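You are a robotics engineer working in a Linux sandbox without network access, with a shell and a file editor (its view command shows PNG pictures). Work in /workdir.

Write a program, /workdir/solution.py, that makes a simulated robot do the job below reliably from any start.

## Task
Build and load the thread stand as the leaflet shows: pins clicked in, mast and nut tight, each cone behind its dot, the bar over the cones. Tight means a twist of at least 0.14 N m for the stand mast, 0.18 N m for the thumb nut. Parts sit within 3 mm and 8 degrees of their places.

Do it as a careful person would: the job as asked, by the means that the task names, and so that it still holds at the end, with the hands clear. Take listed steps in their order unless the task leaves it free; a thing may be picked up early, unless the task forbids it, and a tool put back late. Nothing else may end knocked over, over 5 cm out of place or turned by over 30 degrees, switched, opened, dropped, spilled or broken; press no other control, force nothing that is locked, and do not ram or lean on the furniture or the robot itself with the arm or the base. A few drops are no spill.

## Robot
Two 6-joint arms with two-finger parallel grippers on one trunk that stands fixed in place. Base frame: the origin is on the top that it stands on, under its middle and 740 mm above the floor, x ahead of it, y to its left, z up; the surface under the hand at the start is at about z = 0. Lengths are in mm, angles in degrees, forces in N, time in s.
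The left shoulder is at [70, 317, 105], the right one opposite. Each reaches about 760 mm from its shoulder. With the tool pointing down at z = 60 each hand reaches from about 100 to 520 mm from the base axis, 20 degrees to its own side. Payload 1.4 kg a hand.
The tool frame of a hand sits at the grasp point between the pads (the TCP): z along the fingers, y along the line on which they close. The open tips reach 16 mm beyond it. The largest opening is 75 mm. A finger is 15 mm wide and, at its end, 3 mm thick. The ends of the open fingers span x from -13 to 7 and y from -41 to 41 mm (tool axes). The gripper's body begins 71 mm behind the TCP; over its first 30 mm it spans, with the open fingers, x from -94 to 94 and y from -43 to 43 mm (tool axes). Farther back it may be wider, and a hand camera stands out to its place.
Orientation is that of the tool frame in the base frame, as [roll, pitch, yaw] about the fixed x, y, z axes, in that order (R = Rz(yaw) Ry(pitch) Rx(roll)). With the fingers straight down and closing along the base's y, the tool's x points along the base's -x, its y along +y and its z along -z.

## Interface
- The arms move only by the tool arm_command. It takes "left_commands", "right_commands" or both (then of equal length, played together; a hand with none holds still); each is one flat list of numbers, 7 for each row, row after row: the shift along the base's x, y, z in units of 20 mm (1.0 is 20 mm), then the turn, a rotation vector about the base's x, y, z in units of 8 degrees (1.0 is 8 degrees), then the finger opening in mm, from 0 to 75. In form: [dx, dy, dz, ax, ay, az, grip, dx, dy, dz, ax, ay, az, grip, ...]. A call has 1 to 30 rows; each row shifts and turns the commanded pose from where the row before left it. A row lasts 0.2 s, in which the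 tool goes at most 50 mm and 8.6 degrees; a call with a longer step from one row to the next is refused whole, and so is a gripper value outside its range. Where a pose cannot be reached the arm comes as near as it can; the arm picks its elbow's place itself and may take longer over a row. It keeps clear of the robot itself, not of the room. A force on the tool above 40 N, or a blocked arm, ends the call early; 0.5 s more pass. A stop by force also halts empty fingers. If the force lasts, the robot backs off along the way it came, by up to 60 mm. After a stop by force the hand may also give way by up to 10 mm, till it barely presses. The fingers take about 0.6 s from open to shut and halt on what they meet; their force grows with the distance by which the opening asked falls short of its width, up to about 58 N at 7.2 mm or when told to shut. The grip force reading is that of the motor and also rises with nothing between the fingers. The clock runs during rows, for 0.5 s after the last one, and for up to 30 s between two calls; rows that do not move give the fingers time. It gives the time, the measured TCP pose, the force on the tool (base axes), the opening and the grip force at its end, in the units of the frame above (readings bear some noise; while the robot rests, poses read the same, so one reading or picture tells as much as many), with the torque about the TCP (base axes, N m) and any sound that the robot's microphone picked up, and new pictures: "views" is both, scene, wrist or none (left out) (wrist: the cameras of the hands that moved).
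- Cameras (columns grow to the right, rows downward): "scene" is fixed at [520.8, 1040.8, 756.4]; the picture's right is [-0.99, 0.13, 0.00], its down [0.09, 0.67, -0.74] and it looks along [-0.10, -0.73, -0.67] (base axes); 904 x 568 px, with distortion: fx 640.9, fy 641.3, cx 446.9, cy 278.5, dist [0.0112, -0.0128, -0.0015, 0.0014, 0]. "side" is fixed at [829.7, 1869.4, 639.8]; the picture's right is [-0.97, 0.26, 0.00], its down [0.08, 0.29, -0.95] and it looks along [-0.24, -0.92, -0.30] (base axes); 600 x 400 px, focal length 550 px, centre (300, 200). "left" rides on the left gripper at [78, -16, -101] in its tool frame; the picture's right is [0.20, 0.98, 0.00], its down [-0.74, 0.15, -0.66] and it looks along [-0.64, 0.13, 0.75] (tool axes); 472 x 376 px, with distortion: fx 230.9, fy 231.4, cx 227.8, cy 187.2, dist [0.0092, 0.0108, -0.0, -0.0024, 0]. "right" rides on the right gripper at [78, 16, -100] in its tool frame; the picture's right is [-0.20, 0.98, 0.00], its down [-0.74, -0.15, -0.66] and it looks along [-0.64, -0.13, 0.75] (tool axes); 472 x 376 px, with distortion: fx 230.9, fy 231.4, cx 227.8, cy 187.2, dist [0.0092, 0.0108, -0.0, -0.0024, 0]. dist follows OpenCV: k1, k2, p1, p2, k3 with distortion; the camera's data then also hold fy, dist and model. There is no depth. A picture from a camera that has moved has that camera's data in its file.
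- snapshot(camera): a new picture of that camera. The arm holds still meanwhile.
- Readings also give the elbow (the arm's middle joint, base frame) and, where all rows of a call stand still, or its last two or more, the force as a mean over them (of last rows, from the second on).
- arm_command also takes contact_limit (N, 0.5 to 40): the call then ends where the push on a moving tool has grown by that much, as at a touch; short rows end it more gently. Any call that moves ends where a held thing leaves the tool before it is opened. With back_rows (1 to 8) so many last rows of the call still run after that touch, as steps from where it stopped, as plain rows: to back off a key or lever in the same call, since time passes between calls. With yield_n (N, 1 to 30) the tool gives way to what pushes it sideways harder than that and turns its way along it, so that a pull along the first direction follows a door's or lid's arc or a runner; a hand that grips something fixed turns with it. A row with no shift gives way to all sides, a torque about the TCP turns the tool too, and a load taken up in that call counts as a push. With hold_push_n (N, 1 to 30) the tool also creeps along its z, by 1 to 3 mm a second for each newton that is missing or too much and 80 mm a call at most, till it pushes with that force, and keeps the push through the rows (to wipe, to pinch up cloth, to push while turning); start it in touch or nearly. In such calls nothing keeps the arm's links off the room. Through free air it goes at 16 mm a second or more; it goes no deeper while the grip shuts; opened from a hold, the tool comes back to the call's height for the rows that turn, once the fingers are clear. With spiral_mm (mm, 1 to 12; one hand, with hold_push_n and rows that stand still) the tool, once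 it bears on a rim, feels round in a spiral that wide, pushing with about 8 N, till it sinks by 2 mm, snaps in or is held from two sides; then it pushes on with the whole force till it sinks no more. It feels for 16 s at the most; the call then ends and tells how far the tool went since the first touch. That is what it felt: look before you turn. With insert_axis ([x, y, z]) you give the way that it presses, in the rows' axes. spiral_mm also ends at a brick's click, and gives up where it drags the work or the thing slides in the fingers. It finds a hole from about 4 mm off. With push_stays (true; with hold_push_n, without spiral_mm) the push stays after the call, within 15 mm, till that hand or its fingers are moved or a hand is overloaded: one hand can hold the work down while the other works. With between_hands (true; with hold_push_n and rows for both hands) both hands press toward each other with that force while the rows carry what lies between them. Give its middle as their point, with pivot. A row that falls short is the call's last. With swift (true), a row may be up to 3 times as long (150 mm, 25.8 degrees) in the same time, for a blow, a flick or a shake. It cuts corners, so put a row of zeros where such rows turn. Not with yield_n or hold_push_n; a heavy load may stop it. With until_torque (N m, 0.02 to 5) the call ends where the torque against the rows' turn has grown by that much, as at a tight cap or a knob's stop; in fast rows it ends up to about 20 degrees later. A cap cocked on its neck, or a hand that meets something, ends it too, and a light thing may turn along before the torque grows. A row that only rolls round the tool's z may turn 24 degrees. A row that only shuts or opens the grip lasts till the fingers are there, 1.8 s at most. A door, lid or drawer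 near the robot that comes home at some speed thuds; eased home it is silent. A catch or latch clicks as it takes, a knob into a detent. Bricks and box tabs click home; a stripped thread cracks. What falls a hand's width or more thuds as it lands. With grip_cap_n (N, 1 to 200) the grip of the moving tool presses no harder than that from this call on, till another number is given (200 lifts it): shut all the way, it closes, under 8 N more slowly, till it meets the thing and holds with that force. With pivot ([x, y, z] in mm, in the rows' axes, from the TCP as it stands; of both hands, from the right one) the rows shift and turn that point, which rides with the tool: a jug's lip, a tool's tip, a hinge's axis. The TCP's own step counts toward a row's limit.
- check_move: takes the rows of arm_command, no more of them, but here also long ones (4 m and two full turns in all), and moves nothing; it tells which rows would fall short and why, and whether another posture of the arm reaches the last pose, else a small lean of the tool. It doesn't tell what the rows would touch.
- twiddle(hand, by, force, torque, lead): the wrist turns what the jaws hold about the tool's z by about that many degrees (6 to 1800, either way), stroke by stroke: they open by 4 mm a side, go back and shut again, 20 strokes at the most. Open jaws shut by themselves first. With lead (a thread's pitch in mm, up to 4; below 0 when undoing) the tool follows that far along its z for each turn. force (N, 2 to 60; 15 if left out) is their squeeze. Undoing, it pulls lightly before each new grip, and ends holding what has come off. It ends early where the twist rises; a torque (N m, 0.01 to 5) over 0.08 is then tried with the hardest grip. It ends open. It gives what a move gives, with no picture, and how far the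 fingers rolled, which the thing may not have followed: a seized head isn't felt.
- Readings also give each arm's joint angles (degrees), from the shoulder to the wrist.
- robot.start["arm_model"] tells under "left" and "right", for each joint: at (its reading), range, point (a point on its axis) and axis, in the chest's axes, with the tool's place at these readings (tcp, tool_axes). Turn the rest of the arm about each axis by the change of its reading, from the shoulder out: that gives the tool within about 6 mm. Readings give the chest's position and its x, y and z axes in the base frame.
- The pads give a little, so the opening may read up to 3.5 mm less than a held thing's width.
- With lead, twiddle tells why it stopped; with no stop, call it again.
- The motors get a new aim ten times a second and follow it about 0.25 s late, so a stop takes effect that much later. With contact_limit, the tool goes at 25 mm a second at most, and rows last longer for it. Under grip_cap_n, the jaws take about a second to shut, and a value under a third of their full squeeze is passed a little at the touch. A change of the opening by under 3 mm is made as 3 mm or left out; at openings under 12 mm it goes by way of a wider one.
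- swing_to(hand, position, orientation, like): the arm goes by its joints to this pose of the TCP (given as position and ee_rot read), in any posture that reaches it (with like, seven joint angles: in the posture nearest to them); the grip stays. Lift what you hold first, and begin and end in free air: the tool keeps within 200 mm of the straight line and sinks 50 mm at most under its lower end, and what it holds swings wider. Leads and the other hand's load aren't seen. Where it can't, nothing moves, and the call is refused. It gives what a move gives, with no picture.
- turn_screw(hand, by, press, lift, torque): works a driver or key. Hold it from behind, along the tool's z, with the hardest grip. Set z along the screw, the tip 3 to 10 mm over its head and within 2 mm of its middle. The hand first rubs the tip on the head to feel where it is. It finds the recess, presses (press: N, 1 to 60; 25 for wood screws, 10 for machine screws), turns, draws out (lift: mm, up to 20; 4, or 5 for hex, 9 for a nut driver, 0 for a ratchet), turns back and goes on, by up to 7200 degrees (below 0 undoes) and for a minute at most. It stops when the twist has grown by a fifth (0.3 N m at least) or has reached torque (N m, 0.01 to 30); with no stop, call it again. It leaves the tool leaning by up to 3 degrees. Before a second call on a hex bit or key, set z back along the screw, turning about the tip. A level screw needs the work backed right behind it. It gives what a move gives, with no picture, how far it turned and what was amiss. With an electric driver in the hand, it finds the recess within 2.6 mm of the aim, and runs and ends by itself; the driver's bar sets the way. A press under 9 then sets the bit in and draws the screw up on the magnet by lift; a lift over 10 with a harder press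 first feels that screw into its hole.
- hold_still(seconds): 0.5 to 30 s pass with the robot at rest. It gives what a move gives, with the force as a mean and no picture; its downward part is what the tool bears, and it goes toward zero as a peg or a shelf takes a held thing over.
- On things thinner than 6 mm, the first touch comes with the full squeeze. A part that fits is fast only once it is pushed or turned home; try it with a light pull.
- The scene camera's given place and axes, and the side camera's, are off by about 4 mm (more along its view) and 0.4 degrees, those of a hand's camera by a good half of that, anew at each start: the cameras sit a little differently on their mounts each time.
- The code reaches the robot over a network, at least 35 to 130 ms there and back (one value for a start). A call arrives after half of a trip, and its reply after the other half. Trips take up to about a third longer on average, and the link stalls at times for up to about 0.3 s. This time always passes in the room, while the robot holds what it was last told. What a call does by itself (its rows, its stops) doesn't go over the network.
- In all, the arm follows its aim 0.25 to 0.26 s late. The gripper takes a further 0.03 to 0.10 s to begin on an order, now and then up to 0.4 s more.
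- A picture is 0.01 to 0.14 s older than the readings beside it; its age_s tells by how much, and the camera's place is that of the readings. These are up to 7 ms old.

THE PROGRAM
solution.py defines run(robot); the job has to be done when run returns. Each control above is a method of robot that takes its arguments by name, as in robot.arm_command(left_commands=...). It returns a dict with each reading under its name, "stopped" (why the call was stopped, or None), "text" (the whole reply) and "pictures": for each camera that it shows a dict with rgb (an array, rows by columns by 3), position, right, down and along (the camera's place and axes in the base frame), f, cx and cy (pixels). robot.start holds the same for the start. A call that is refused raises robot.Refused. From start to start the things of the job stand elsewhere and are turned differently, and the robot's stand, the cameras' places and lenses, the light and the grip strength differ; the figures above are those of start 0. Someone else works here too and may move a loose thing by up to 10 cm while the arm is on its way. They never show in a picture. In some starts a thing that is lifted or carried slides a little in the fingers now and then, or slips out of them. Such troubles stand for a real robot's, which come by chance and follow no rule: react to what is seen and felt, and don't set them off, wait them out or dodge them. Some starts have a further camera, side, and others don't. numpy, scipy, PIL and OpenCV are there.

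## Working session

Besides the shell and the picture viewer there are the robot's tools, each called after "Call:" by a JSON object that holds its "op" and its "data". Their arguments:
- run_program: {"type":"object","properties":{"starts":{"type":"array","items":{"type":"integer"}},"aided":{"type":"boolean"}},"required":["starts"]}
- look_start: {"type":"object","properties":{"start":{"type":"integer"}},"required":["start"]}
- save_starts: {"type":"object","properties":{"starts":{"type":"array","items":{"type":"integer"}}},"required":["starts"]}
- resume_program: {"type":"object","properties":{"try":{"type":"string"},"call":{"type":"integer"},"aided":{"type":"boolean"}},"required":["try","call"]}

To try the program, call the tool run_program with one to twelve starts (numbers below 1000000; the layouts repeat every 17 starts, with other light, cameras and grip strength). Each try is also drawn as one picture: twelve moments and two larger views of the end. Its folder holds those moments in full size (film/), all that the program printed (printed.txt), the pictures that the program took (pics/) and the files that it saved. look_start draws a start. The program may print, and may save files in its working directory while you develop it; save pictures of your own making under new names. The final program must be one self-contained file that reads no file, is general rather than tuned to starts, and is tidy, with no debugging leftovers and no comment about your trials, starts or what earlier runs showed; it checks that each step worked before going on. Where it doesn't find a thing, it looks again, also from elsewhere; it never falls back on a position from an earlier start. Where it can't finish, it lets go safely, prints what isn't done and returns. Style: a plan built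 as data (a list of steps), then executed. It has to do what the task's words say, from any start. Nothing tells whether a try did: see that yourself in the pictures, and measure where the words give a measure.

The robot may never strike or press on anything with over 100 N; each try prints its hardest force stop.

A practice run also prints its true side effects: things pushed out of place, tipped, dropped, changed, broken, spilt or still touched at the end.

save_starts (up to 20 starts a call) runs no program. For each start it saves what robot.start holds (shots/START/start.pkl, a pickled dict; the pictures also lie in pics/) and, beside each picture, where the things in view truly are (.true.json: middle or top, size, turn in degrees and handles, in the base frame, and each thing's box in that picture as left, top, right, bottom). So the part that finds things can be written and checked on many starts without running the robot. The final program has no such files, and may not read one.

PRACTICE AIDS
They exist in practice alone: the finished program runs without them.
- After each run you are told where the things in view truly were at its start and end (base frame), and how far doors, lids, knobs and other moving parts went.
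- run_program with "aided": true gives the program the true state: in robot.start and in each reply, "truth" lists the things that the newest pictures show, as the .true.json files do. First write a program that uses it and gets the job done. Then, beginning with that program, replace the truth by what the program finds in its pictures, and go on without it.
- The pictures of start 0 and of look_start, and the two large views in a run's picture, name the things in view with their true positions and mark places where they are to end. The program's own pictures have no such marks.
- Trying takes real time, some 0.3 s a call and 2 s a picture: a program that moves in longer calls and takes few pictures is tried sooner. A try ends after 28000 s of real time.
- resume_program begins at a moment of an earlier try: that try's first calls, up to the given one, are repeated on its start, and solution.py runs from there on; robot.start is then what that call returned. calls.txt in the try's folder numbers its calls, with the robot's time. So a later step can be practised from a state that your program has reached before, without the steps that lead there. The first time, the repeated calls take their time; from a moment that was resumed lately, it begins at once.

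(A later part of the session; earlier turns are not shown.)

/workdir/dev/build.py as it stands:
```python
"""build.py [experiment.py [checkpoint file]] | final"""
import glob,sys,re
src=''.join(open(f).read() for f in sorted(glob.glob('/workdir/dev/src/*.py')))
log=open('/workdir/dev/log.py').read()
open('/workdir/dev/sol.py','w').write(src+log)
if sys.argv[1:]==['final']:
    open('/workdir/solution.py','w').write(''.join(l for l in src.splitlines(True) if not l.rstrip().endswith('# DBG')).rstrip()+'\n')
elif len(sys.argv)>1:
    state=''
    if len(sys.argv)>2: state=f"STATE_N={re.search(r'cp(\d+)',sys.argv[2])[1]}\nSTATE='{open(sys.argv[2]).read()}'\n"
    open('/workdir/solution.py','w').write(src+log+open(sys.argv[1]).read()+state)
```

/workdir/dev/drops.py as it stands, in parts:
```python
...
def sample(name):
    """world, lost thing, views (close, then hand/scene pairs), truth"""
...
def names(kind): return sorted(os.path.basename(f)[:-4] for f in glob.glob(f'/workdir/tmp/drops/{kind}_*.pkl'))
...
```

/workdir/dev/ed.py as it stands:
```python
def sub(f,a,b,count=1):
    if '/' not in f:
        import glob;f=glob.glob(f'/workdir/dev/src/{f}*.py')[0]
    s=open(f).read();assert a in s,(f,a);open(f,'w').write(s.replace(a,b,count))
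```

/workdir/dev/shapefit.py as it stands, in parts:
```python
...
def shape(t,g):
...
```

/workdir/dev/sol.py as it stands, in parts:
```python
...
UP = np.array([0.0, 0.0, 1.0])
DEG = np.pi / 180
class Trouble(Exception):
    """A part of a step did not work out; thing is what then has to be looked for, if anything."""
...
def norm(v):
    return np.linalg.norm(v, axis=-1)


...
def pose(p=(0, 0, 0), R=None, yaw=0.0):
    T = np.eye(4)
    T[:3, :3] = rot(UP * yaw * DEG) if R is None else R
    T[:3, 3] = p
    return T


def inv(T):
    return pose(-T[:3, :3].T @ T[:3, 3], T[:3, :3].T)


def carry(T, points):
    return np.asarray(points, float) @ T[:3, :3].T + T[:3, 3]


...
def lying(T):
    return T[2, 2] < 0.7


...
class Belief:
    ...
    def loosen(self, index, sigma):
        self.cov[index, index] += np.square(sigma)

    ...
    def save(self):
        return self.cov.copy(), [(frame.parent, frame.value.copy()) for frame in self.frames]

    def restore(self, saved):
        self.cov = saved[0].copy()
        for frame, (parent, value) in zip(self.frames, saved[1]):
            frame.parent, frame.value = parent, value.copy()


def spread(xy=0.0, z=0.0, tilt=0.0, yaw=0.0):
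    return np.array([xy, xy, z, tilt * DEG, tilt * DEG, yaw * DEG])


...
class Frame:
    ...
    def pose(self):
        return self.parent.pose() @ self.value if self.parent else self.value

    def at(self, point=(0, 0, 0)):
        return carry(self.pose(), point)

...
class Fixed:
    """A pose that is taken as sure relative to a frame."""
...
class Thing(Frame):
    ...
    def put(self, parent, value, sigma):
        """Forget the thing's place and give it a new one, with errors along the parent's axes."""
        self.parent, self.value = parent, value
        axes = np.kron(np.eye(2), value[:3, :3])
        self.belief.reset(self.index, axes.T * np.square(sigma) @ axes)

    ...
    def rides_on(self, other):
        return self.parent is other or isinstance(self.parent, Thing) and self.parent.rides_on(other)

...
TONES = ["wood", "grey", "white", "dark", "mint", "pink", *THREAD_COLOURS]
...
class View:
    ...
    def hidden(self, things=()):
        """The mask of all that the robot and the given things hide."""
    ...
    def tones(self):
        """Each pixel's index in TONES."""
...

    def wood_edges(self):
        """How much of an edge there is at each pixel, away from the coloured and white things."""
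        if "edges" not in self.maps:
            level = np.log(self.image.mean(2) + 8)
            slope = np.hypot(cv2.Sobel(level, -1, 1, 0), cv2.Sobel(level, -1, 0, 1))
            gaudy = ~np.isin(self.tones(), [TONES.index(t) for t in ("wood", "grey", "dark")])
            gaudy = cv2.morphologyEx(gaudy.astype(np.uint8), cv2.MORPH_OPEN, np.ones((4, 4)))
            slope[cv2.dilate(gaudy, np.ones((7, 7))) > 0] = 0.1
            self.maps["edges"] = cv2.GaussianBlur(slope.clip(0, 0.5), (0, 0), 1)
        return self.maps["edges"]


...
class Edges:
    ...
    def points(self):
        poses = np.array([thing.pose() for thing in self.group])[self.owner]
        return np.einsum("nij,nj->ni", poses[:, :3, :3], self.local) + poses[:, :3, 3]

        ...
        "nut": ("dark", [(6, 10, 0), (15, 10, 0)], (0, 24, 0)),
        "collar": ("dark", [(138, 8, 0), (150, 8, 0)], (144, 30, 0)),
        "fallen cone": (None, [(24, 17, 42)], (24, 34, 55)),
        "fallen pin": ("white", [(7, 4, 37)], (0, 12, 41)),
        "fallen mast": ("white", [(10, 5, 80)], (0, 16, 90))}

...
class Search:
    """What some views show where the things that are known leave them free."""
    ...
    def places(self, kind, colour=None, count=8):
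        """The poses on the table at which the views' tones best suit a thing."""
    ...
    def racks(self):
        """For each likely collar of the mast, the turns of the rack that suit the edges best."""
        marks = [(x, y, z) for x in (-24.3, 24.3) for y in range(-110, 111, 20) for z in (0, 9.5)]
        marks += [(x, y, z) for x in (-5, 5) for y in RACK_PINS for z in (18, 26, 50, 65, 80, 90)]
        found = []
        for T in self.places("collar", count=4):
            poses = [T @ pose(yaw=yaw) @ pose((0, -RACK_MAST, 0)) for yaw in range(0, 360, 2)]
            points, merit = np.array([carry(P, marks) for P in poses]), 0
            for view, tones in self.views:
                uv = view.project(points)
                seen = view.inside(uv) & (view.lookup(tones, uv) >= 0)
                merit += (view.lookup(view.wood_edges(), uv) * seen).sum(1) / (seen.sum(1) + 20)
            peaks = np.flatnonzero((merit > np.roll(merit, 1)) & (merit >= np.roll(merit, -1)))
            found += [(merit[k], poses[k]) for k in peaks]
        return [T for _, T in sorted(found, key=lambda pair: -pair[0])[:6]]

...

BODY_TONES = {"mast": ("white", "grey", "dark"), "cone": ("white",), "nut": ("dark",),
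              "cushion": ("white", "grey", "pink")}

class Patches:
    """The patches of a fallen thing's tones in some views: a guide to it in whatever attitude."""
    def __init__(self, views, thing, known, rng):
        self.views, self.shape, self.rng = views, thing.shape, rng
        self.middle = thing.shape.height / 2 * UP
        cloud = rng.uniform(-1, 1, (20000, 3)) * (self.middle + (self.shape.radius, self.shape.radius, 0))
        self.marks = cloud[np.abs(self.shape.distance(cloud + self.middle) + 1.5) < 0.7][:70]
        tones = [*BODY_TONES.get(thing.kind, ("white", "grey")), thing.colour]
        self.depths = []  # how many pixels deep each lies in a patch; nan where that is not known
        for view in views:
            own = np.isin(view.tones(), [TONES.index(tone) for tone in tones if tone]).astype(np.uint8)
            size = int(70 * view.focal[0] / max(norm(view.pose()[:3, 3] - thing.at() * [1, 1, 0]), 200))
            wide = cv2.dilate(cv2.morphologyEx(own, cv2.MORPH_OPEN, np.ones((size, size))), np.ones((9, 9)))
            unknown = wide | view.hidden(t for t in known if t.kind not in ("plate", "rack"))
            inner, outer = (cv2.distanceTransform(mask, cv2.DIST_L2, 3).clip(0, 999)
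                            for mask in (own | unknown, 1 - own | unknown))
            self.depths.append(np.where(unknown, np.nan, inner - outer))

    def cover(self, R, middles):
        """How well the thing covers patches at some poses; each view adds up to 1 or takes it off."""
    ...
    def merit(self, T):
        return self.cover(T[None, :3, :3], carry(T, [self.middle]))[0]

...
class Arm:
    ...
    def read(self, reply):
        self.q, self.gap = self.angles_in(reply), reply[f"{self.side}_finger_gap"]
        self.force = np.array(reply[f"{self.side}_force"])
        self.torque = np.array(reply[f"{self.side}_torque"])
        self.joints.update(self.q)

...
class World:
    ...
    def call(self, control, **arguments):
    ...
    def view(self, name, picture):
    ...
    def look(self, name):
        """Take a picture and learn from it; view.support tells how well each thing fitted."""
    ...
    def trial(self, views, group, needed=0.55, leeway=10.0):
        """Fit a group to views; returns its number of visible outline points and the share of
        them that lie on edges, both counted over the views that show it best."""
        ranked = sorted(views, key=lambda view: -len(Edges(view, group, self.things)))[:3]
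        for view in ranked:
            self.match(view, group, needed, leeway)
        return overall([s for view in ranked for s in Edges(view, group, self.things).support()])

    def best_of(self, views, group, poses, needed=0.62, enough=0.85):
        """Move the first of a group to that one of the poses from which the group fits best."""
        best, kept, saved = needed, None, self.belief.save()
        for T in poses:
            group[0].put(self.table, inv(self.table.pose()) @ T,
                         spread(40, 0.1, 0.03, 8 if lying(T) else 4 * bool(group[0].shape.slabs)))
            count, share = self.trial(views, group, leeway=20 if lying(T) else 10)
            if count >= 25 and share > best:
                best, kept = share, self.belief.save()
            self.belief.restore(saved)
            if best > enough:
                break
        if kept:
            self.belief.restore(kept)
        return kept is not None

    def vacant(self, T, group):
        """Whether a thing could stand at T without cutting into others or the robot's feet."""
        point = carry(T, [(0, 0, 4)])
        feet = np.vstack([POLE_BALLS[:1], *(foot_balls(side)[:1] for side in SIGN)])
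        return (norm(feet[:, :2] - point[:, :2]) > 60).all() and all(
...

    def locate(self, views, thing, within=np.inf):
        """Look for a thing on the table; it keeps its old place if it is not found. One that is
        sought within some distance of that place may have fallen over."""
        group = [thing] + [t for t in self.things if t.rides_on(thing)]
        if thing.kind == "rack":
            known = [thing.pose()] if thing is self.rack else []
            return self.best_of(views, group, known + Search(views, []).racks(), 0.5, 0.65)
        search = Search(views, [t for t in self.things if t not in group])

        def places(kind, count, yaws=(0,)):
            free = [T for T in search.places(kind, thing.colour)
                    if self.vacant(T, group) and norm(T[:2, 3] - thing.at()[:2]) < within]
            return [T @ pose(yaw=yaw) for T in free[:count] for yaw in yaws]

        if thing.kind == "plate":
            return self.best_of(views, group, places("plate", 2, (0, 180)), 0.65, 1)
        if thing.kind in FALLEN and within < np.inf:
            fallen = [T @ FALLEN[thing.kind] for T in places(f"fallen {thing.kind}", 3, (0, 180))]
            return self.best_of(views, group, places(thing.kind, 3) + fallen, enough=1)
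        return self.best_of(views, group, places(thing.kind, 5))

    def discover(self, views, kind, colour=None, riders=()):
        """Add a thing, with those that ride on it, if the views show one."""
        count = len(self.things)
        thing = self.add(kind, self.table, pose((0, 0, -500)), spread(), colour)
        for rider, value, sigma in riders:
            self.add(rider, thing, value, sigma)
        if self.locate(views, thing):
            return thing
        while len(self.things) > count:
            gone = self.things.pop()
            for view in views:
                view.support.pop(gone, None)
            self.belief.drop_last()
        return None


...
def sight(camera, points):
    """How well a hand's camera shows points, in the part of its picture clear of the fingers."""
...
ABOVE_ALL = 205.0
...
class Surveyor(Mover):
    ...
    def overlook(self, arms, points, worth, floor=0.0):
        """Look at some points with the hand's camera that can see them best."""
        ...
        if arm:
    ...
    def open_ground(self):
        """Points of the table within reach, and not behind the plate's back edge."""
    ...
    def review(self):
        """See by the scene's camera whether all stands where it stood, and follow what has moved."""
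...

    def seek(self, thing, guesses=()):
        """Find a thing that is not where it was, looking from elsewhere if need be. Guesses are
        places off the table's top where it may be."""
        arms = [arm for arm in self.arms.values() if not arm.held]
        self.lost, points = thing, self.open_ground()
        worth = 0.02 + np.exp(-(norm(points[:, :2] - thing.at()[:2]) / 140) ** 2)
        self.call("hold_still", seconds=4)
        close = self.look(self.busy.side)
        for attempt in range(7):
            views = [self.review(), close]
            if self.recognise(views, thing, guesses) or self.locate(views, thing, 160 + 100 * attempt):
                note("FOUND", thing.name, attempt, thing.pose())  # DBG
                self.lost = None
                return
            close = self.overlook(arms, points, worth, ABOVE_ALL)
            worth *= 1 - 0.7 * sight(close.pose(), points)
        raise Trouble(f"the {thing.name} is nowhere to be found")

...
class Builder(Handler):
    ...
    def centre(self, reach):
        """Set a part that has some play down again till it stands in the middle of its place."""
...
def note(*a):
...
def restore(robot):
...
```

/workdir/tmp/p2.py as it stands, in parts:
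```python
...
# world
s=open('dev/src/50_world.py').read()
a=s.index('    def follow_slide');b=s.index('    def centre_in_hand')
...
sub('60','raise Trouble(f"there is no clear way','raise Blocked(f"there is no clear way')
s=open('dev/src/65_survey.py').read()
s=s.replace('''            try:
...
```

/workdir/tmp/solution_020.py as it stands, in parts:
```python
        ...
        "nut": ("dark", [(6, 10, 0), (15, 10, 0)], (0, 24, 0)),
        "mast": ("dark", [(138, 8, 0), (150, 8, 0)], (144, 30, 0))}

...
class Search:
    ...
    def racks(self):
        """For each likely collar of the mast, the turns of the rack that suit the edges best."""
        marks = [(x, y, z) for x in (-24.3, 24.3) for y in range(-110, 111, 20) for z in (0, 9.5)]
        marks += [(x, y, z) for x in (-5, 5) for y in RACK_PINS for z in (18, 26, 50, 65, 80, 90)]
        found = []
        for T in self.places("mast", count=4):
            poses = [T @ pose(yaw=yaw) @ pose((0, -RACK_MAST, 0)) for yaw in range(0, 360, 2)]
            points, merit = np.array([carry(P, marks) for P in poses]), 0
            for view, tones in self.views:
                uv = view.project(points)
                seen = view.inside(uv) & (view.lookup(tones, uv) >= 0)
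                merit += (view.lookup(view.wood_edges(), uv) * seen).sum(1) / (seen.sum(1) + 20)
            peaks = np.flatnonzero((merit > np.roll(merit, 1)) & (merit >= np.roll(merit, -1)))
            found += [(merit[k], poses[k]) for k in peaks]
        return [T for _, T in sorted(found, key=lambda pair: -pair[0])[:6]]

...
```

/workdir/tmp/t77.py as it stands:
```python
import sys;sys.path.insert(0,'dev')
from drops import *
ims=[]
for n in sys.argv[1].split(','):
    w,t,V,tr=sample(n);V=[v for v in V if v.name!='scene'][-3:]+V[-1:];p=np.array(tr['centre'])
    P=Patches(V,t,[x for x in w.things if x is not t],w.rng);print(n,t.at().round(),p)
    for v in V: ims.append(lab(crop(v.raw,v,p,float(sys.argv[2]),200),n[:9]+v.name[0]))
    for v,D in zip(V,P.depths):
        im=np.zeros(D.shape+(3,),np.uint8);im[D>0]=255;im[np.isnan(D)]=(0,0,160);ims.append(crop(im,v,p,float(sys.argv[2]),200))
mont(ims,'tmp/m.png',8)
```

View /workdir/tmp/m.png

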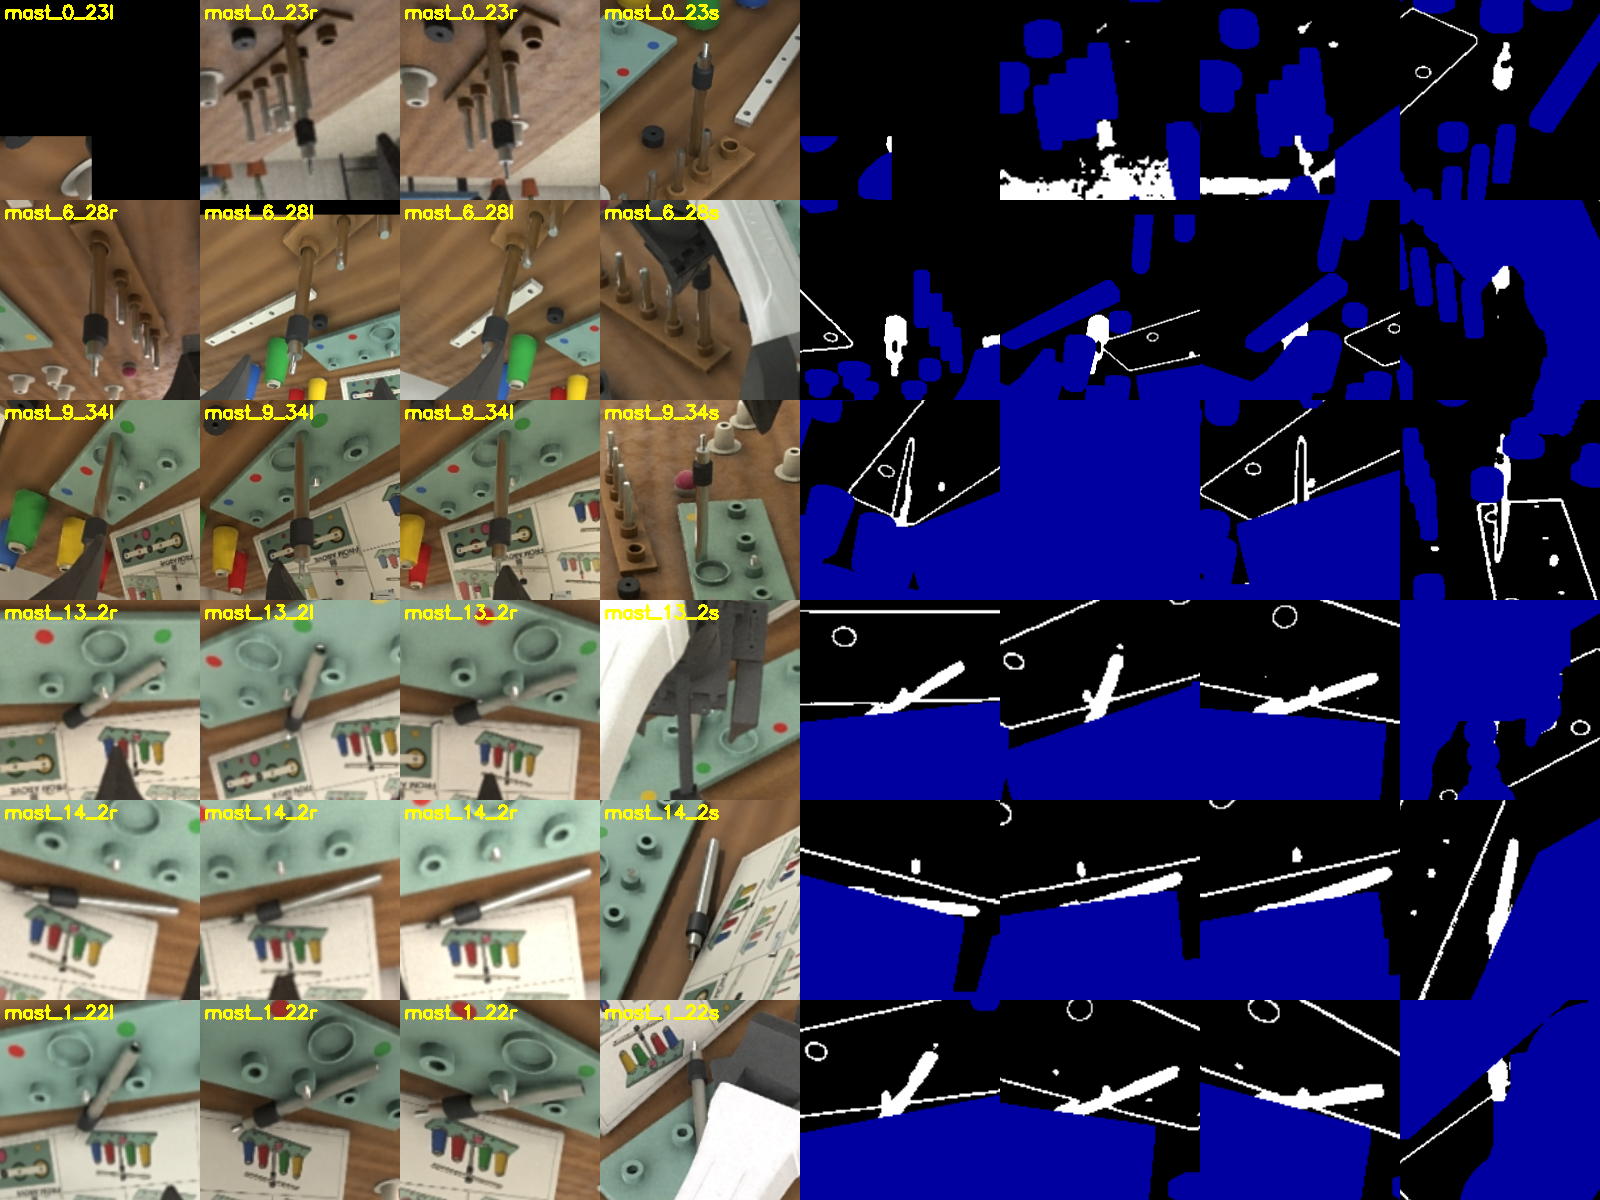

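```bash
cd /workdir && export OMP_NUM_THREADS=1 && python3 - <<'EOF'
import sys;sys.path.insert(0,'dev')
from ed import sub
# --- find
sub('45','''        "collar": ("dark", [(138, 8, 0), (150, 8, 0)], (144, 30, 0)),
        "fallen cone": (None, [(24, 17, 42)], (24, 34, 55)),
        "fallen pin": ("white", [(7, 4, 37)], (0, 12, 41)),
        "fallen mast": ("white", [(10, 5, 80)], (0, 16, 90))}''','''        "mast": ("dark", [(138, 8, 0), (150, 8, 0)], (144, 30, 0))}''')
sub('45','self.places("collar", count=4)','self.places("mast", count=4)')
sub('45','''            own = np.isin(view.tones(), [TONES.index(tone) for tone in tones if tone]).astype(np.uint8)
            size = int(70 * view.focal[0] / max(norm(view.pose()[:3, 3] - thing.at() * [1, 1, 0]), 200))
            wide = cv2.dilate(cv2.morphologyEx(own, cv2.MORPH_OPEN, np.ones((size, size))), np.ones((9, 9)))
            unknown = wide | view.hidden(t for t in known if t.kind not in ("plate", "rack"))
''','''            own = view.toned(tones)
            size = int(70 * view.focal[0] / max(norm(view.pose()[:3, 3] - thing.at() * [1, 1, 0]), 200))
            wide = cv2.dilate(cv2.morphologyEx(own, cv2.MORPH_OPEN, np.ones((size, size))), np.ones((9, 9)))
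            unknown = (wide | view.hidden(t for t in known if not t.shape.slabs or t.kind == "bar")
                       | view.hidden(t for t in known if t.kind == "leaflet") & view.toned(PALE))
''')
sub('45','''BODY_TONES = {"mast": ("white", "grey", "dark"), "cone": ("white",), "nut": ("dark",),
              "cushion": ("white", "grey", "pink")}''','''PALE = ("white", "grey")
BODY_TONES = {"mast": (*PALE, "dark"), "cone": ("white",), "nut": ("dark",), "cushion": (*PALE, "pink")}''')
sub('45','BODY_TONES.get(thing.kind, ("white", "grey"))','BODY_TONES.get(thing.kind, PALE)')
sub('40','''    def wood_edges(self):''','''    def toned(self, tones):
        return np.array([tone in tones for tone in TONES], np.uint8)[self.tones()]

    def wood_edges(self):''')
sub('40','''            gaudy = ~np.isin(self.tones(), [TONES.index(t) for t in ("wood", "grey", "dark")])
            gaudy = cv2.morphologyEx(gaudy.astype(np.uint8), cv2.MORPH_OPEN, np.ones((4, 4)))
''','''            gaudy = cv2.morphologyEx(1 - self.toned(("wood", "grey", "dark")), cv2.MORPH_OPEN, np.ones((4, 4)))
''')
EOF
python3 dev/build.py && python3 tmp/t76.py mast_13_24,mast_14_22,mast_1_22,mast_5_23,mast_9_34,cone_2_100,cone_0_231,cone_1_97,cone_8_240
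```

```text
mast_13_24 90 2s
    m2.29>2.24 s0.73 n217  e4 t93 > e3 t93
    m1.81>1.96 s0.59 n184  e32 t97 > e24 t97
    m1.64>2.04 s0.56 n218  e30 t94 > e17 t92
mast_14_22 88 2s
    m2.75>2.59 s0.68 n219  e3 t89 > e7 t87
    m2.44>2.38 s0.59 n212  e3 t91 > e8 t93
    m1.93>1.70 s0.57 n168  e37 t89 > e44 t90
mast_1_22 90 2s
    m2.57>2.63 s0.70 n199  e5 t98 > e4 t96
    m2.31>2.36 s0.61 n157  e29 t99 > e29 t99
    m2.23>2.18 s0.52 n181  e5 t82 > e9 t86
mast_5_23 92 2s
    m3.23>3.13 s0.83 n234  e3 t95 > e3 t92
    m2.55>2.80 s0.73 n162  e30 t92 > e20 t94
    m2.56>2.61 s0.64 n150  e18 t73 > e18 t75
mast_9_34 0 2s
    m1.46>1.33 s0.90 n246  e7 t4 > e2 t0
    m0.97>1.16 s0.55 n256  e25 t23 > e21 t12
    m1.04>1.04 s0.33 n51  e319 t96 > e319 t96
cone_2_100 35 2s
    m3.55>3.60 s0.87 n142  e1 t40 > e1 t38
    m3.23>3.23 s0.79 n63  e33 t69 > e30 t67
    m3.44>3.55 s0.70 n153  e8 t10 > e8 t11
cone_0_231 81 2s
    m2.09>1.67 s0.89 n140  e8 t79 > e1 t80
    m1.44>1.47 s0.51 n126  e8 t101 > e7 t97
    m1.45>1.44 s0.45 n144  e5 t104 > e5 t103
cone_1_97 86 2s
    m2.29>2.25 s0.93 n145  e10 t92 > e2 t87
    m2.23>2.23 s0.88 n146  e6 t73 > e3 t83
    m2.09>2.04 s0.59 n136  e7 t116 > e7 t115
cone_8_240 96 2s
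    m1.70>1.90 s0.90 n144  e4 t86 > e2 t95
    m1.75>1.88 s0.77 n145  e6 t109 > e3 t98
    m1.55>1.59 s0.47 n134  e4 t94 > e8 t83
```

```bash
cd /workdir && export OMP_NUM_THREADS=1 && python3 - <<'EOF'
import sys;sys.path.insert(0,'dev')
from ed import sub
sub('50','''            group[0].put(self.table, inv(self.table.pose()) @ T,
                         spread(40, 0.1, 0.03, 8 if lying(T) else 4 * bool(group[0].shape.slabs)))
            count, share = self.trial(views, group, leeway=20 if lying(T) else 10)
''','''            group[0].put(self.table, inv(self.table.pose()) @ T,
                         spread(40, 0.1, 0.03, 4 * bool(group[0].shape.slabs)))
            count, share = self.trial(views, group)
''')
s=open('dev/src/50_world.py').read()
a=s.index('    def locate(self');b=s.index('    def discover(')
s=s[:a]+'''    def stands(self, views, group, within):
        """Free poses on the table, that near to its old one, that suit the first of a group."""
        thing, search = group[0], Search(views, [t for t in self.things if t not in group])
        return [T for T in search.places(thing.kind, thing.colour)
                if self.vacant(T, group) and norm(T[:2, 3] - thing.at()[:2]) < within]

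    def locate(self, views, thing, within=np.inf):
        """Look for a thing that stands on the table; it keeps its old place if it is not found."""
        group = [thing] + [t for t in self.things if t.rides_on(thing)]
        if thing.kind == "rack":
            known = [thing.pose()] if thing is self.rack else []
            return self.best_of(views, group, known + Search(views, []).racks(), 0.5, 0.65)
        poses = self.stands(views, group, within)
        if thing.kind == "plate":
            return self.best_of(views, group, [T @ pose(yaw=yaw) for T in poses[:2] for yaw in (0, 180)],
                                0.65, 1)
        return self.best_of(views, group, poses[:5])

'''+s[b:]
open('dev/src/50_world.py','w').write(s)
s=open('dev/src/65_survey.py').read()
a=s.index('    def seek(self')
s=s[:a]+'''    def seek(self, thing, places=()):
        """Find a thing that is not where it was, looking from elsewhere if need be, and confirm the
        find by a closer look. It may also be at one of some places off the table's top."""
        arms = [arm for arm in self.arms.values() if not arm.held]
        self.lost, centre, points = thing, thing.at(), self.open_ground()
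        worth = 0.02 + np.exp(-(norm(points[:, :2] - centre[:2]) / 140) ** 2)
        self.call("hold_still", seconds=4)
        views, found = [self.look(self.busy.side)], False
        for within in range(160, 900, 80):
            views = [*views[-5:], self.review()]
            suspect = thing.at() if found else np.inf
            found = (self.locate(views, thing, within) if thing in (self.plate, self.rack)
                     else self.retrieve(views, thing, places, centre, within))
            note("SEEK", thing.name, within, found, thing.at(), thing.pose()[:3, 2])  # DBG
            if found and norm(thing.at() - suspect) < 15:
                self.lost = None
                return
            if found:
                ends = thing.at([(0, 0, 0), (0, 0, thing.shape.height)])
                views += [self.overlook([arm], ends, np.ones(2), ABOVE_ALL) for arm in arms]
            else:
                views.append(self.overlook(arms, points, worth, ABOVE_ALL))
                worth *= 1 - 0.7 * sight(views[-1].pose(), points)
        raise Trouble(f"the {thing.name} is nowhere to be found")

    def retrieve(self, views, thing, places, centre, within):
        """Move a thing to where it suits some views best, if it does anywhere: upright or leaning at
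        one of some places, upright on the table, or in any attitude round a point."""
        patches = Patches(views, thing, [t for t in self.things if t is not thing], self.rng)
        stands, turn = self.stands(views, [thing], within)[:3], bool(thing.shape.slabs)
        guesses = [(place, spread(1, 4, tilt, 20 * turn), 60, favour)
                   for place in places for tilt, favour in ((1, 0.06), (6, 0))]
        guesses += [(Fixed(self.table, T), spread(5, 0.1, 0.03, 4 * turn), 10, 0.06) for T in stands]
        guesses += [(Fixed(self.table, T), spread(4, 5, 4, 4), 15, 0)
                    for T in stands[:2] + patches.poses(centre, within)]
        best, kept, saved = 0.68, None, self.belief.save()
        for guess, sigma, leeway, favour in guesses:
            thing.put(guess.parent, guess.value.copy(), sigma)
            count, share = self.trial(views, [thing], 0.4, leeway)
            merit = share * count / (count + 12) + favour + 0.25 * patches.merit(thing.pose())
            note("  guess", merit, share, count, favour, thing.at(thing.shape.height / 2 * UP), thing.pose()[2, 2])  # DBG
            if count >= 25 and merit > best:
                self.belief.loosen(thing.index, np.minimum(sigma, spread(1.5, 1.5, 1.5, 1.5)))
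                best, kept = merit, self.belief.save()
            self.belief.restore(saved)
        self.belief.restore(kept or saved)
        return kept is not None

'''
open('dev/src/65_survey.py','w').write(s)
sub('45','''        return self.cover(T[None, :3, :3], carry(T, [self.middle]))[0]''','''        return self.cover(T[None, :3, :3], carry(T, [self.middle]))[0] / len(self.views)''')
EOF
python3 dev/build.py && grep -n "def note" -A12 dev/sol.py | head -30; cat > tmp/t78.py <<'EOF'
import sys;sys.path.insert(0,'dev')
from drops import *
G=[]
sol.note=lambda *a:G.append(a[1:]) if a[0]=='  guess' else None
for n in [x for k in sys.argv[1].split(',') for x in (names(k) if '_' not in k else [k])]:
    w,t,V,tr=sample(n);t0=time.time();c=t.at();out=[];saved=w.belief.save()
    places=[p for p in (w.source,w.carry.put.place) if p.parent is not w.table]
    for k,views in enumerate([[V[0],V[2]],V[:3],V[-6:]]):
        G.clear();f=w.retrieve(views,t,places,c,160+80*k)
        err=lambda g:(norm(g[4]-tr['centre']),np.arccos(np.clip(g[5],-1,1))/DEG)
        good=lambda g:err(g)[0]<9 and abs(err(g)[1]-tr['tilt']%(180 if t.kind=='bar' else 999))<12
        O=sorted([g for g in G if g[2]>=25],key=lambda g:-g[0])
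        if not O: out.append('none');continue
        b=O[0];alt=next((o for o in O if good(o)!=good(b)),None)
        out.append(('OK ' if good(b) else 'BAD')+('' if f else '-')+' %.2f e%.0f t%.0f%s'%(b[0],*err(b),'*'*(b[3]>0))+(' (%.2f)'%alt[0] if alt else ''))
        w.belief.restore(saved)
    print(n.ljust(14),'%3d'%tr['tilt'],'%.0fs'%(time.time()-t0),' | '.join(o.ljust(26) for o in out),flush=True)
EOF
(python3 tmp/t78.py mast,bar,holder > tmp/o1.txt 2>&1 &  python3 tmp/t78.py cone,nut,cushion > tmp/o2.txt 2>&1; wait); cat tmp/o1.txt tmp/o2.txt
```

```text
2615:def note(*a):
2616-    if LOG is None: return
2617-    LOG.txt.write(f'#{LOG.n} t{LOG.t:.0f} '+' '.join(map(fmt,a))+'\n');LOG.txt.flush()
2618-    if isinstance(a[0],str) and a[0]=='look' and LOG.w is not None:
2619-        pickle.dump((LOG.n,a[1],a[2].pose(),[(t.kind,t.colour,t.pose()) for t in LOG.w.things]),LOG.bel);LOG.bel.flush()
2620-class Log:
2621-    def __init__(s,robot,n=0):
2622-        global LOG;LOG=s
2623-        s.r=robot;s.start=robot.start;s.Refused=robot.Refused;s.f=open('log.pkl','wb');s.n=n;s.t=0;s.w=None
2624-        s.txt=open('notes.txt','w');s.bel=open('belief.pkl','wb')
2625-        pickle.dump(('start',{},robot.start,n),s.f)
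2626-    def __getattr__(s,name):
2627-        def f(**k):
mast_0_23        0 8s BAD- 0.58 e146 t72         | BAD- 0.43 e227 t54         | BAD- 0.51 e225 t137       
mast_11_22      79 9s OK  0.97 e3 t81 (0.72)     | OK  1.02 e2 t79 (0.78)     | OK  1.02 e2 t79 (0.83)    
mast_13_24      90 9s OK  0.82 e5 t90 (0.80)     | OK  0.80 e6 t95 (0.65)     | OK  0.83 e3 t93 (0.66)    
mast_14_22      88 9s OK  0.81 e6 t88 (0.71)     | BAD 0.80 e11 t87 (0.72)    | OK  0.80 e8 t86 (0.74)    
mast_16_23      86 8s BAD 0.80 e38 t106 (0.74)   | OK - 0.65 e4 t89 (0.65)    | OK  0.77 e7 t89 (0.74)    
mast_1_22       90 8s OK  0.91 e5 t93 (0.64)     | OK  0.88 e9 t91 (0.74)     | OK  0.79 e5 t91 (0.75)    
mast_2_23       85 8s OK  0.87 e9 t82 (0.58)     | OK  0.98 e3 t85 (0.63)     | OK  1.01 e3 t85 (0.81)    
mast_3_22       83 7s BAD- 0.52 e206 t89         | OK  0.79 e3 t81 (0.62)     | OK  0.97 e3 t83 (0.76)    
mast_5_23       92 7s BAD 0.78 e21 t88           | OK  0.88 e3 t92 (0.65)     | OK  0.93 e8 t94 (0.89)    
mast_6_28        0 7s OK  0.73 e3 t0* (0.44)     | OK  0.85 e3 t0* (0.51)     | OK  0.87 e3 t0* (0.47)    
mast_9_34        0 6s BAD- 0.63 e99 t8           | OK  0.90 e2 t0 (0.53)      | BAD- 0.67 e100 t9         
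bar_11_238       0 9s BAD- 0.26 e318 t0*         | OK  1.03 e1 t0* (0.52)     | OK  1.06 e1 t0* (0.69)    
bar_14_254     180 10s OK  1.15 e1 t0* (0.85)     | OK  1.09 e1 t0* (0.77)     | OK  1.20 e1 t0* (0.63)    
bar_1_125        0 11s OK  1.20 e2 t0* (0.96)     | OK  1.16 e2 t0* (1.04)     | OK  1.18 e3 t0* (0.72)    
bar_2_177        0 10s OK  1.12 e1 t0* (0.41)     | OK  1.07 e1 t0* (0.28)     | OK  1.14 e1 t0* (1.05)    
bar_3_173        0 9s OK  1.07 e2 t0* (1.00)     | OK  1.06 e2 t0* (0.43)     | OK  1.15 e2 t0* (1.05)    
bar_5_97         0 11s OK  1.15 e1 t0* (0.95)     | OK  1.19 e1 t0* (0.90)     | OK  1.16 e1 t0* (0.34)    
bar_6_212        0 9s BAD- 0.66 e136 t15         | BAD- 0.39 e65 t10          | OK  1.05 e1 t0 (0.40)     
bar_8_112        0 11s OK  1.01 e1 t0* (0.48)     | OK  1.07 e1 t0* (0.55)     | OK  1.14 e1 t0* (0.61)    
bar_9_134        0 11s BAD 1.05 e203 t24 (1.04)   | OK  1.04 e1 t0* (0.41)     | OK  1.10 e1 t0* (0.21)    
holder_0_125     0 9s OK  1.09 e2 t1 (0.47)      | OK  1.08 e1 t1 (0.51)      | OK  1.18 e0 t0* (0.60)    
holder_0_174    26 9s BAD- 0.62 e10 t120         | OK  0.92 e2 t25 (0.61)     | BAD 0.76 e21 t49          
holder_11_102    0 8s OK  0.92 e2 t0* (0.42)     | OK  1.00 e2 t0* (0.46)     | OK  0.95 e6 t1 (0.24)     
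holder_11_187    0 6s BAD- 0.11 e245 t0*         | OK  0.90 e2 t0* (0.67)     | OK  1.04 e2 t0* (0.40)    
holder_13_152    0 7s OK  0.93 e2 t0* (0.80)     | OK  1.00 e2 t0* (0.51)     | OK  1.05 e2 t0* (0.54)    
holder_13_209    0 7s OK  0.96 e1 t0* (0.69)     | OK  1.02 e1 t0* (0.39)     | OK  1.08 e2 t0* (0.48)    
holder_14_202   19 8s OK  1.10 e2 t17 (0.73)     | OK  1.09 e2 t17 (0.78)     | OK  1.11 e5 t15 (0.88)    
holder_14_99     0 8s OK  1.07 e3 t0* (0.89)     | OK  1.10 e3 t0* (0.75)     | OK  1.09 e2 t0* (0.84)    
holder_16_129    0 9s OK  0.96 e3 t0* (0.50)     | OK  0.98 e3 t0* (0.45)     | OK  1.00 e3 t0* (0.59)    
holder_16_235    0 7s BAD- 0.55 e17 t1           | OK  0.90 e3 t1 (0.46)      | OK  1.07 e6 t1 (0.89)     
holder_1_151     0 8s OK  0.99 e3 t0* (0.62)     | OK  1.04 e3 t0* (0.50)     | OK  1.09 e3 t0* (0.52)    
holder_1_256     0 8s OK  1.01 e1 t0* (0.60)     | OK  1.03 e1 t0* (0.38)     | OK  1.02 e1 t0* (0.61)    
holder_2_126     0 9s OK  1.01 e3 t0* (0.45)     | OK  1.10 e3 t0* (0.47)     | OK  1.16 e2 t0* (0.66)    
holder_2_254    39 7s OK  1.04 e1 t38 (0.62)     | OK  1.09 e1 t38 (0.62)     | OK  1.00 e7 t38 (0.65)    
holder_3_122     0 7s OK  0.94 e2 t0* (0.51)     | OK  1.00 e2 t0* (0.46)     | OK  1.11 e1 t0* (0.64)    
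holder_3_96      0 8s OK  1.00 e1 t0 (0.59)      | OK  1.02 e1 t0 (0.65)      | OK  0.90 e1 t0 (0.76)     
holder_5_197     0 6s OK  0.79 e1 t0* (0.17)     | OK  1.02 e1 t0* (0.38)     | OK  1.06 e1 t0* (0.50)    
holder_5_223   112 6s BAD- 0.18 e440 t74         | BAD 0.69 e7 t127 (0.46)    | OK  0.81 e2 t118 (0.50)   
holder_6_159     0 8s OK  0.98 e2 t0* (0.66)     | OK  0.96 e2 t0* (0.60)     | OK  1.04 e2 t0* (0.96)    
holder_8_137     0 7s OK  0.98 e3 t0 (0.51)      | OK  1.01 e2 t0 (0.53)      | OK  1.04 e2 t0 (0.75)     
holder_8_267     0 7s OK  0.86 e3 t0* (0.49)     | OK  0.98 e3 t0* (0.55)     | OK  1.17 e3 t0* (0.46)    
holder_9_212    34 7s BAD 0.71 e13 t69           | BAD- 0.63 e6 t7            | OK  1.04 e1 t35 (0.66)    
cone_0_151       0 8s OK  0.98 e1 t0* (0.51)     | OK  1.00 e1 t0* (0.28)     | OK  1.15 e2 t0* (0.54)    
cone_0_231      81 8s OK  0.77 e8 t91 (0.72)     | BAD- 0.51 e6 t107          | BAD- 0.59 e5 t99 (0.56)   
cone_11_128     95 7s BAD- 0.66 e32 t131         | BAD 0.70 e30 t121          | BAD 0.76 e13 t74          
cone_11_213     95 8s BAD- 0.54 e13 t108 (0.45)  | OK  0.77 e1 t95 (0.61)     | OK  0.85 e2 t95 (0.61)    
cone_13_126      0 9s OK  1.05 e2 t0* (0.62)     | OK  1.13 e2 t0* (0.49)     | OK  1.15 e2 t0* (1.02)    
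cone_13_99      95 9s OK  0.80 e2 t93 (0.54)     | OK  0.84 e1 t99 (0.58)     | OK  0.96 e2 t95 (0.74)    
cone_14_150     95 8s BAD- 0.61 e27 t45          | OK  0.81 e4 t93 (0.62)     | OK  0.84 e4 t102 (0.65)   
cone_14_175      0 8s OK  1.04 e2 t0* (0.37)     | OK  1.04 e2 t0* (0.39)     | OK  1.11 e2 t0* (0.87)    
cone_16_104      0 8s OK  1.01 e3 t0* (0.57)     | OK  1.05 e3 t0* (0.40)     | OK  1.12 e2 t0* (0.80)    
cone_16_183      0 8s OK  0.96 e3 t0* (0.43)     | OK  0.94 e3 t0* (0.55)     | OK  1.08 e3 t0* (0.67)    
cone_1_229      95 7s BAD- 0.62 e45 t104         | OK  0.79 e6 t95 (0.54)     | OK  0.87 e2 t92 (0.58)    
cone_1_97       86 8s OK  0.87 e2 t86 (0.73)     | OK  0.99 e2 t86 (0.68)     | OK  1.01 e3 t83 (0.69)    
cone_2_100      35 6s OK  0.79 e4 t39 (0.67)     | OK  0.89 e3 t35 (0.71)     | OK  1.06 e2 t43 (0.85)    
cone_2_203      95 9s OK  0.99 e2 t93 (0.81)     | OK  0.98 e2 t92 (0.73)     | OK  0.90 e2 t96 (0.60)    
cone_3_147       0 7s OK  0.98 e2 t0* (0.43)     | OK  1.06 e2 t0* (0.48)     | OK  1.09 e2 t0* (0.69)    
cone_5_123       0 8s OK  1.09 e1 t0* (0.47)     | OK  1.12 e1 t0* (0.46)     | OK  1.18 e1 t0* (0.74)    
cone_5_172       0 8s OK  1.04 e1 t0* (0.44)     | OK  1.09 e1 t0* (0.26)     | OK  1.10 e1 t0* (0.70)    
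cone_6_125      95 8s OK  0.87 e4 t106 (0.77)    | OK  0.80 e7 t106 (0.71)    | OK  0.98 e3 t98 (0.91)    
cone_6_99        0 6s OK  0.95 e1 t0* (0.79)     | OK  1.04 e1 t0* (0.62)     | OK  1.12 e1 t0* (0.57)    
cone_8_240      96 5s BAD- 0.12 e309 t38         | BAD- 0.09 e308 t109        | BAD- 0.09 e320 t114       
cone_9_110      95 7s BAD 0.77 e9 t87 (0.51)     | OK  0.94 e2 t93 (0.55)     | OK  0.96 e4 t98 (0.86)    
cone_9_160       0 8s OK  1.06 e2 t0* (0.35)     | OK  1.13 e2 t0* (0.45)     | OK  1.13 e1 t0* (0.69)    
nut_0_199        0 6s OK  0.88 e1 t0* (0.61)     | OK  1.04 e1 t0* (0.86)     | OK  1.14 e1 t0* (0.86)    
nut_13_182      90 7s BAD- 0.46 e10 t88          | BAD- 0.63 e6 t0* (0.59)    | BAD- 0.65 e6 t0*          
nut_14_124      90 6s BAD- 0.24 e197 t0*         | BAD- 0.68 e5 t118 (0.61)   | BAD- 0.67 e6 t106         
nut_16_208       0 6s BAD- 0.41 e240 t5          | OK  0.75 e3 t0* (0.43)     | OK  0.92 e3 t0* (0.43)    
nut_1_177       22 6s BAD- 0.61 e253 t2          | BAD- 0.61 e3 t0*           | BAD- 0.60 e2 t0*          
nut_2_228       90 6s BAD- 0.60 e5 t0*           | BAD 0.70 e4 t142           | OK  0.80 e5 t95 (0.77)    
nut_5_147      180 6s BAD 0.85 e2 t0*            | BAD 0.92 e4 t3             | BAD 1.06 e3 t0*           
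nut_6_185      180 6s BAD- 0.43 e181 t26         | BAD 0.79 e8 t2             | BAD 0.97 e3 t3            
nut_8_214      147 6s BAD- 0.31 e238 t12         | BAD- 0.40 e279 t85         | BAD- 0.51 e15 t1          
cushion_11_161 180 5s none                       | BAD 0.91 e8 t135           | BAD 0.75 e9 t2            
cushion_13_236   0 6s BAD- 0.30 e293 t10         | BAD 0.70 e14 t2 (0.62)     | OK  0.89 e2 t0* (0.81)    
cushion_14_228  30 6s BAD- 0.25 e276 t9          | BAD 0.81 e9 t0*            | BAD 0.89 e2 t2 (0.77)     
cushion_16_157   0 8s OK  1.05 e2 t0* (0.84)     | OK  0.98 e2 t1 (0.86)      | OK  1.01 e4 t2 (0.97)     
cushion_1_203    0 7s OK  0.91 e2 t0* (0.64)     | OK  1.02 e2 t0* (0.72)     | OK  1.18 e2 t0* (1.02)    
cushion_2_153    0 9s OK  0.98 e2 t10 (0.70)     | OK  1.03 e2 t10 (0.86)     | OK  1.00 e1 t0* (0.86)    
cushion_3_199    0 7s OK  1.00 e2 t8 (0.88)      | OK  1.04 e1 t11 (0.89)     | OK  1.08 e1 t3 (0.95)     
cushion_5_249  128 6s BAD- 0.50 e294 t2          | BAD- 0.56 e6 t141 (0.46)   | OK  0.80 e3 t138 (0.58)   
cushion_6_248    0 8s OK  0.99 e1 t9 (0.79)      | OK  1.00 e1 t0* (0.78)     | OK  1.07 e2 t0* (0.93)    
cushion_8_187    0 8s OK  1.09 e1 t10 (0.86)     | OK  1.09 e3 t0* (1.00)     | OK  1.08 e2 t5 (0.99)     
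cushion_9_186   92 7s BAD- 0.65 e4 t0*           | BAD 0.73 e1 t119           | OK  0.90 e2 t89 (0.77)    
```

```bash
cd /workdir && export OMP_NUM_THREADS=1 && cat > tmp/t79.py <<'EOF'
import sys;sys.path.insert(0,'dev')
from drops import *
for n in ['mast_0_23','mast_9_34']:
    w,t,V,tr=sample(n);print(n,tr['centre'],t.at().round())
    for views in [[V[0],V[2]],V[:3],V[-6:]]:
        S=Search(views,[x for x in w.things if x is not t])
        print([(T[:2,3].round().tolist(),w.vacant(T,[t])) for T in S.places('mast')])
EOF
python3 tmp/t79.py; python3 tmp/t77.py cone_11_128,cone_0_231,cone_8_240,cone_14_150,cone_6_125,bar_9_134 125
```

```text
mast_0_23 [297.0, 341.0, 93.0] [370. 295.  72.]
[([304.0, 360.0], False), ([164.0, 616.0], True), ([588.0, 628.0], True), ([148.0, 492.0], True), ([140.0, 12.0], False), ([164.0, 380.0], True), ([12.0, 588.0], True), ([224.0, -212.0], True)]
[([304.0, 356.0], False), ([164.0, 616.0], True), ([588.0, 628.0], True), ([148.0, 492.0], True), ([140.0, 12.0], False), ([164.0, 380.0], True), ([12.0, 588.0], True), ([224.0, -212.0], True)]
[([304.0, 360.0], False), ([140.0, 12.0], False), ([12.0, 588.0], True), ([164.0, 620.0], True), ([168.0, 384.0], True), ([224.0, -212.0], True), ([164.0, 484.0], True), ([128.0, 476.0], True)]
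mast_9_34 [375.0, -116.0, 109.0] [ 439. -150.   58.]
[([116.0, -500.0], True), ([696.0, -528.0], True), ([668.0, 408.0], True), ([380.0, -104.0], False), ([688.0, -580.0], True), ([676.0, 444.0], True), ([492.0, -496.0], True), ([704.0, -492.0], True)]
[([116.0, -500.0], True), ([696.0, -528.0], True), ([668.0, 408.0], True), ([380.0, -104.0], False), ([688.0, -580.0], True), ([676.0, 444.0], True), ([492.0, -496.0], True), ([704.0, -492.0], True)]
[([124.0, -504.0], True), ([492.0, -496.0], True), ([380.0, -104.0], False), ([668.0, 408.0], True), ([676.0, 444.0], True), ([692.0, -556.0], True), ([328.0, 256.0], True), ([340.0, 292.0], True)]
cone_11_128 [ 539. -495.  212.] [ 435. -486.   24.]
cone_0_231 [307.  28. 132.] [313.  48.  35.]
cone_8_240 [442. -42. 116.] [357. -60.  39.]
cone_14_150 [ 512. -495.  166.] [ 420. -508.   24.]
cone_6_125 [ 420. -115.  103.] [ 388. -257.   24.]
bar_9_134 [ 315. -283.  130.] [ 319. -305.    5.]
```

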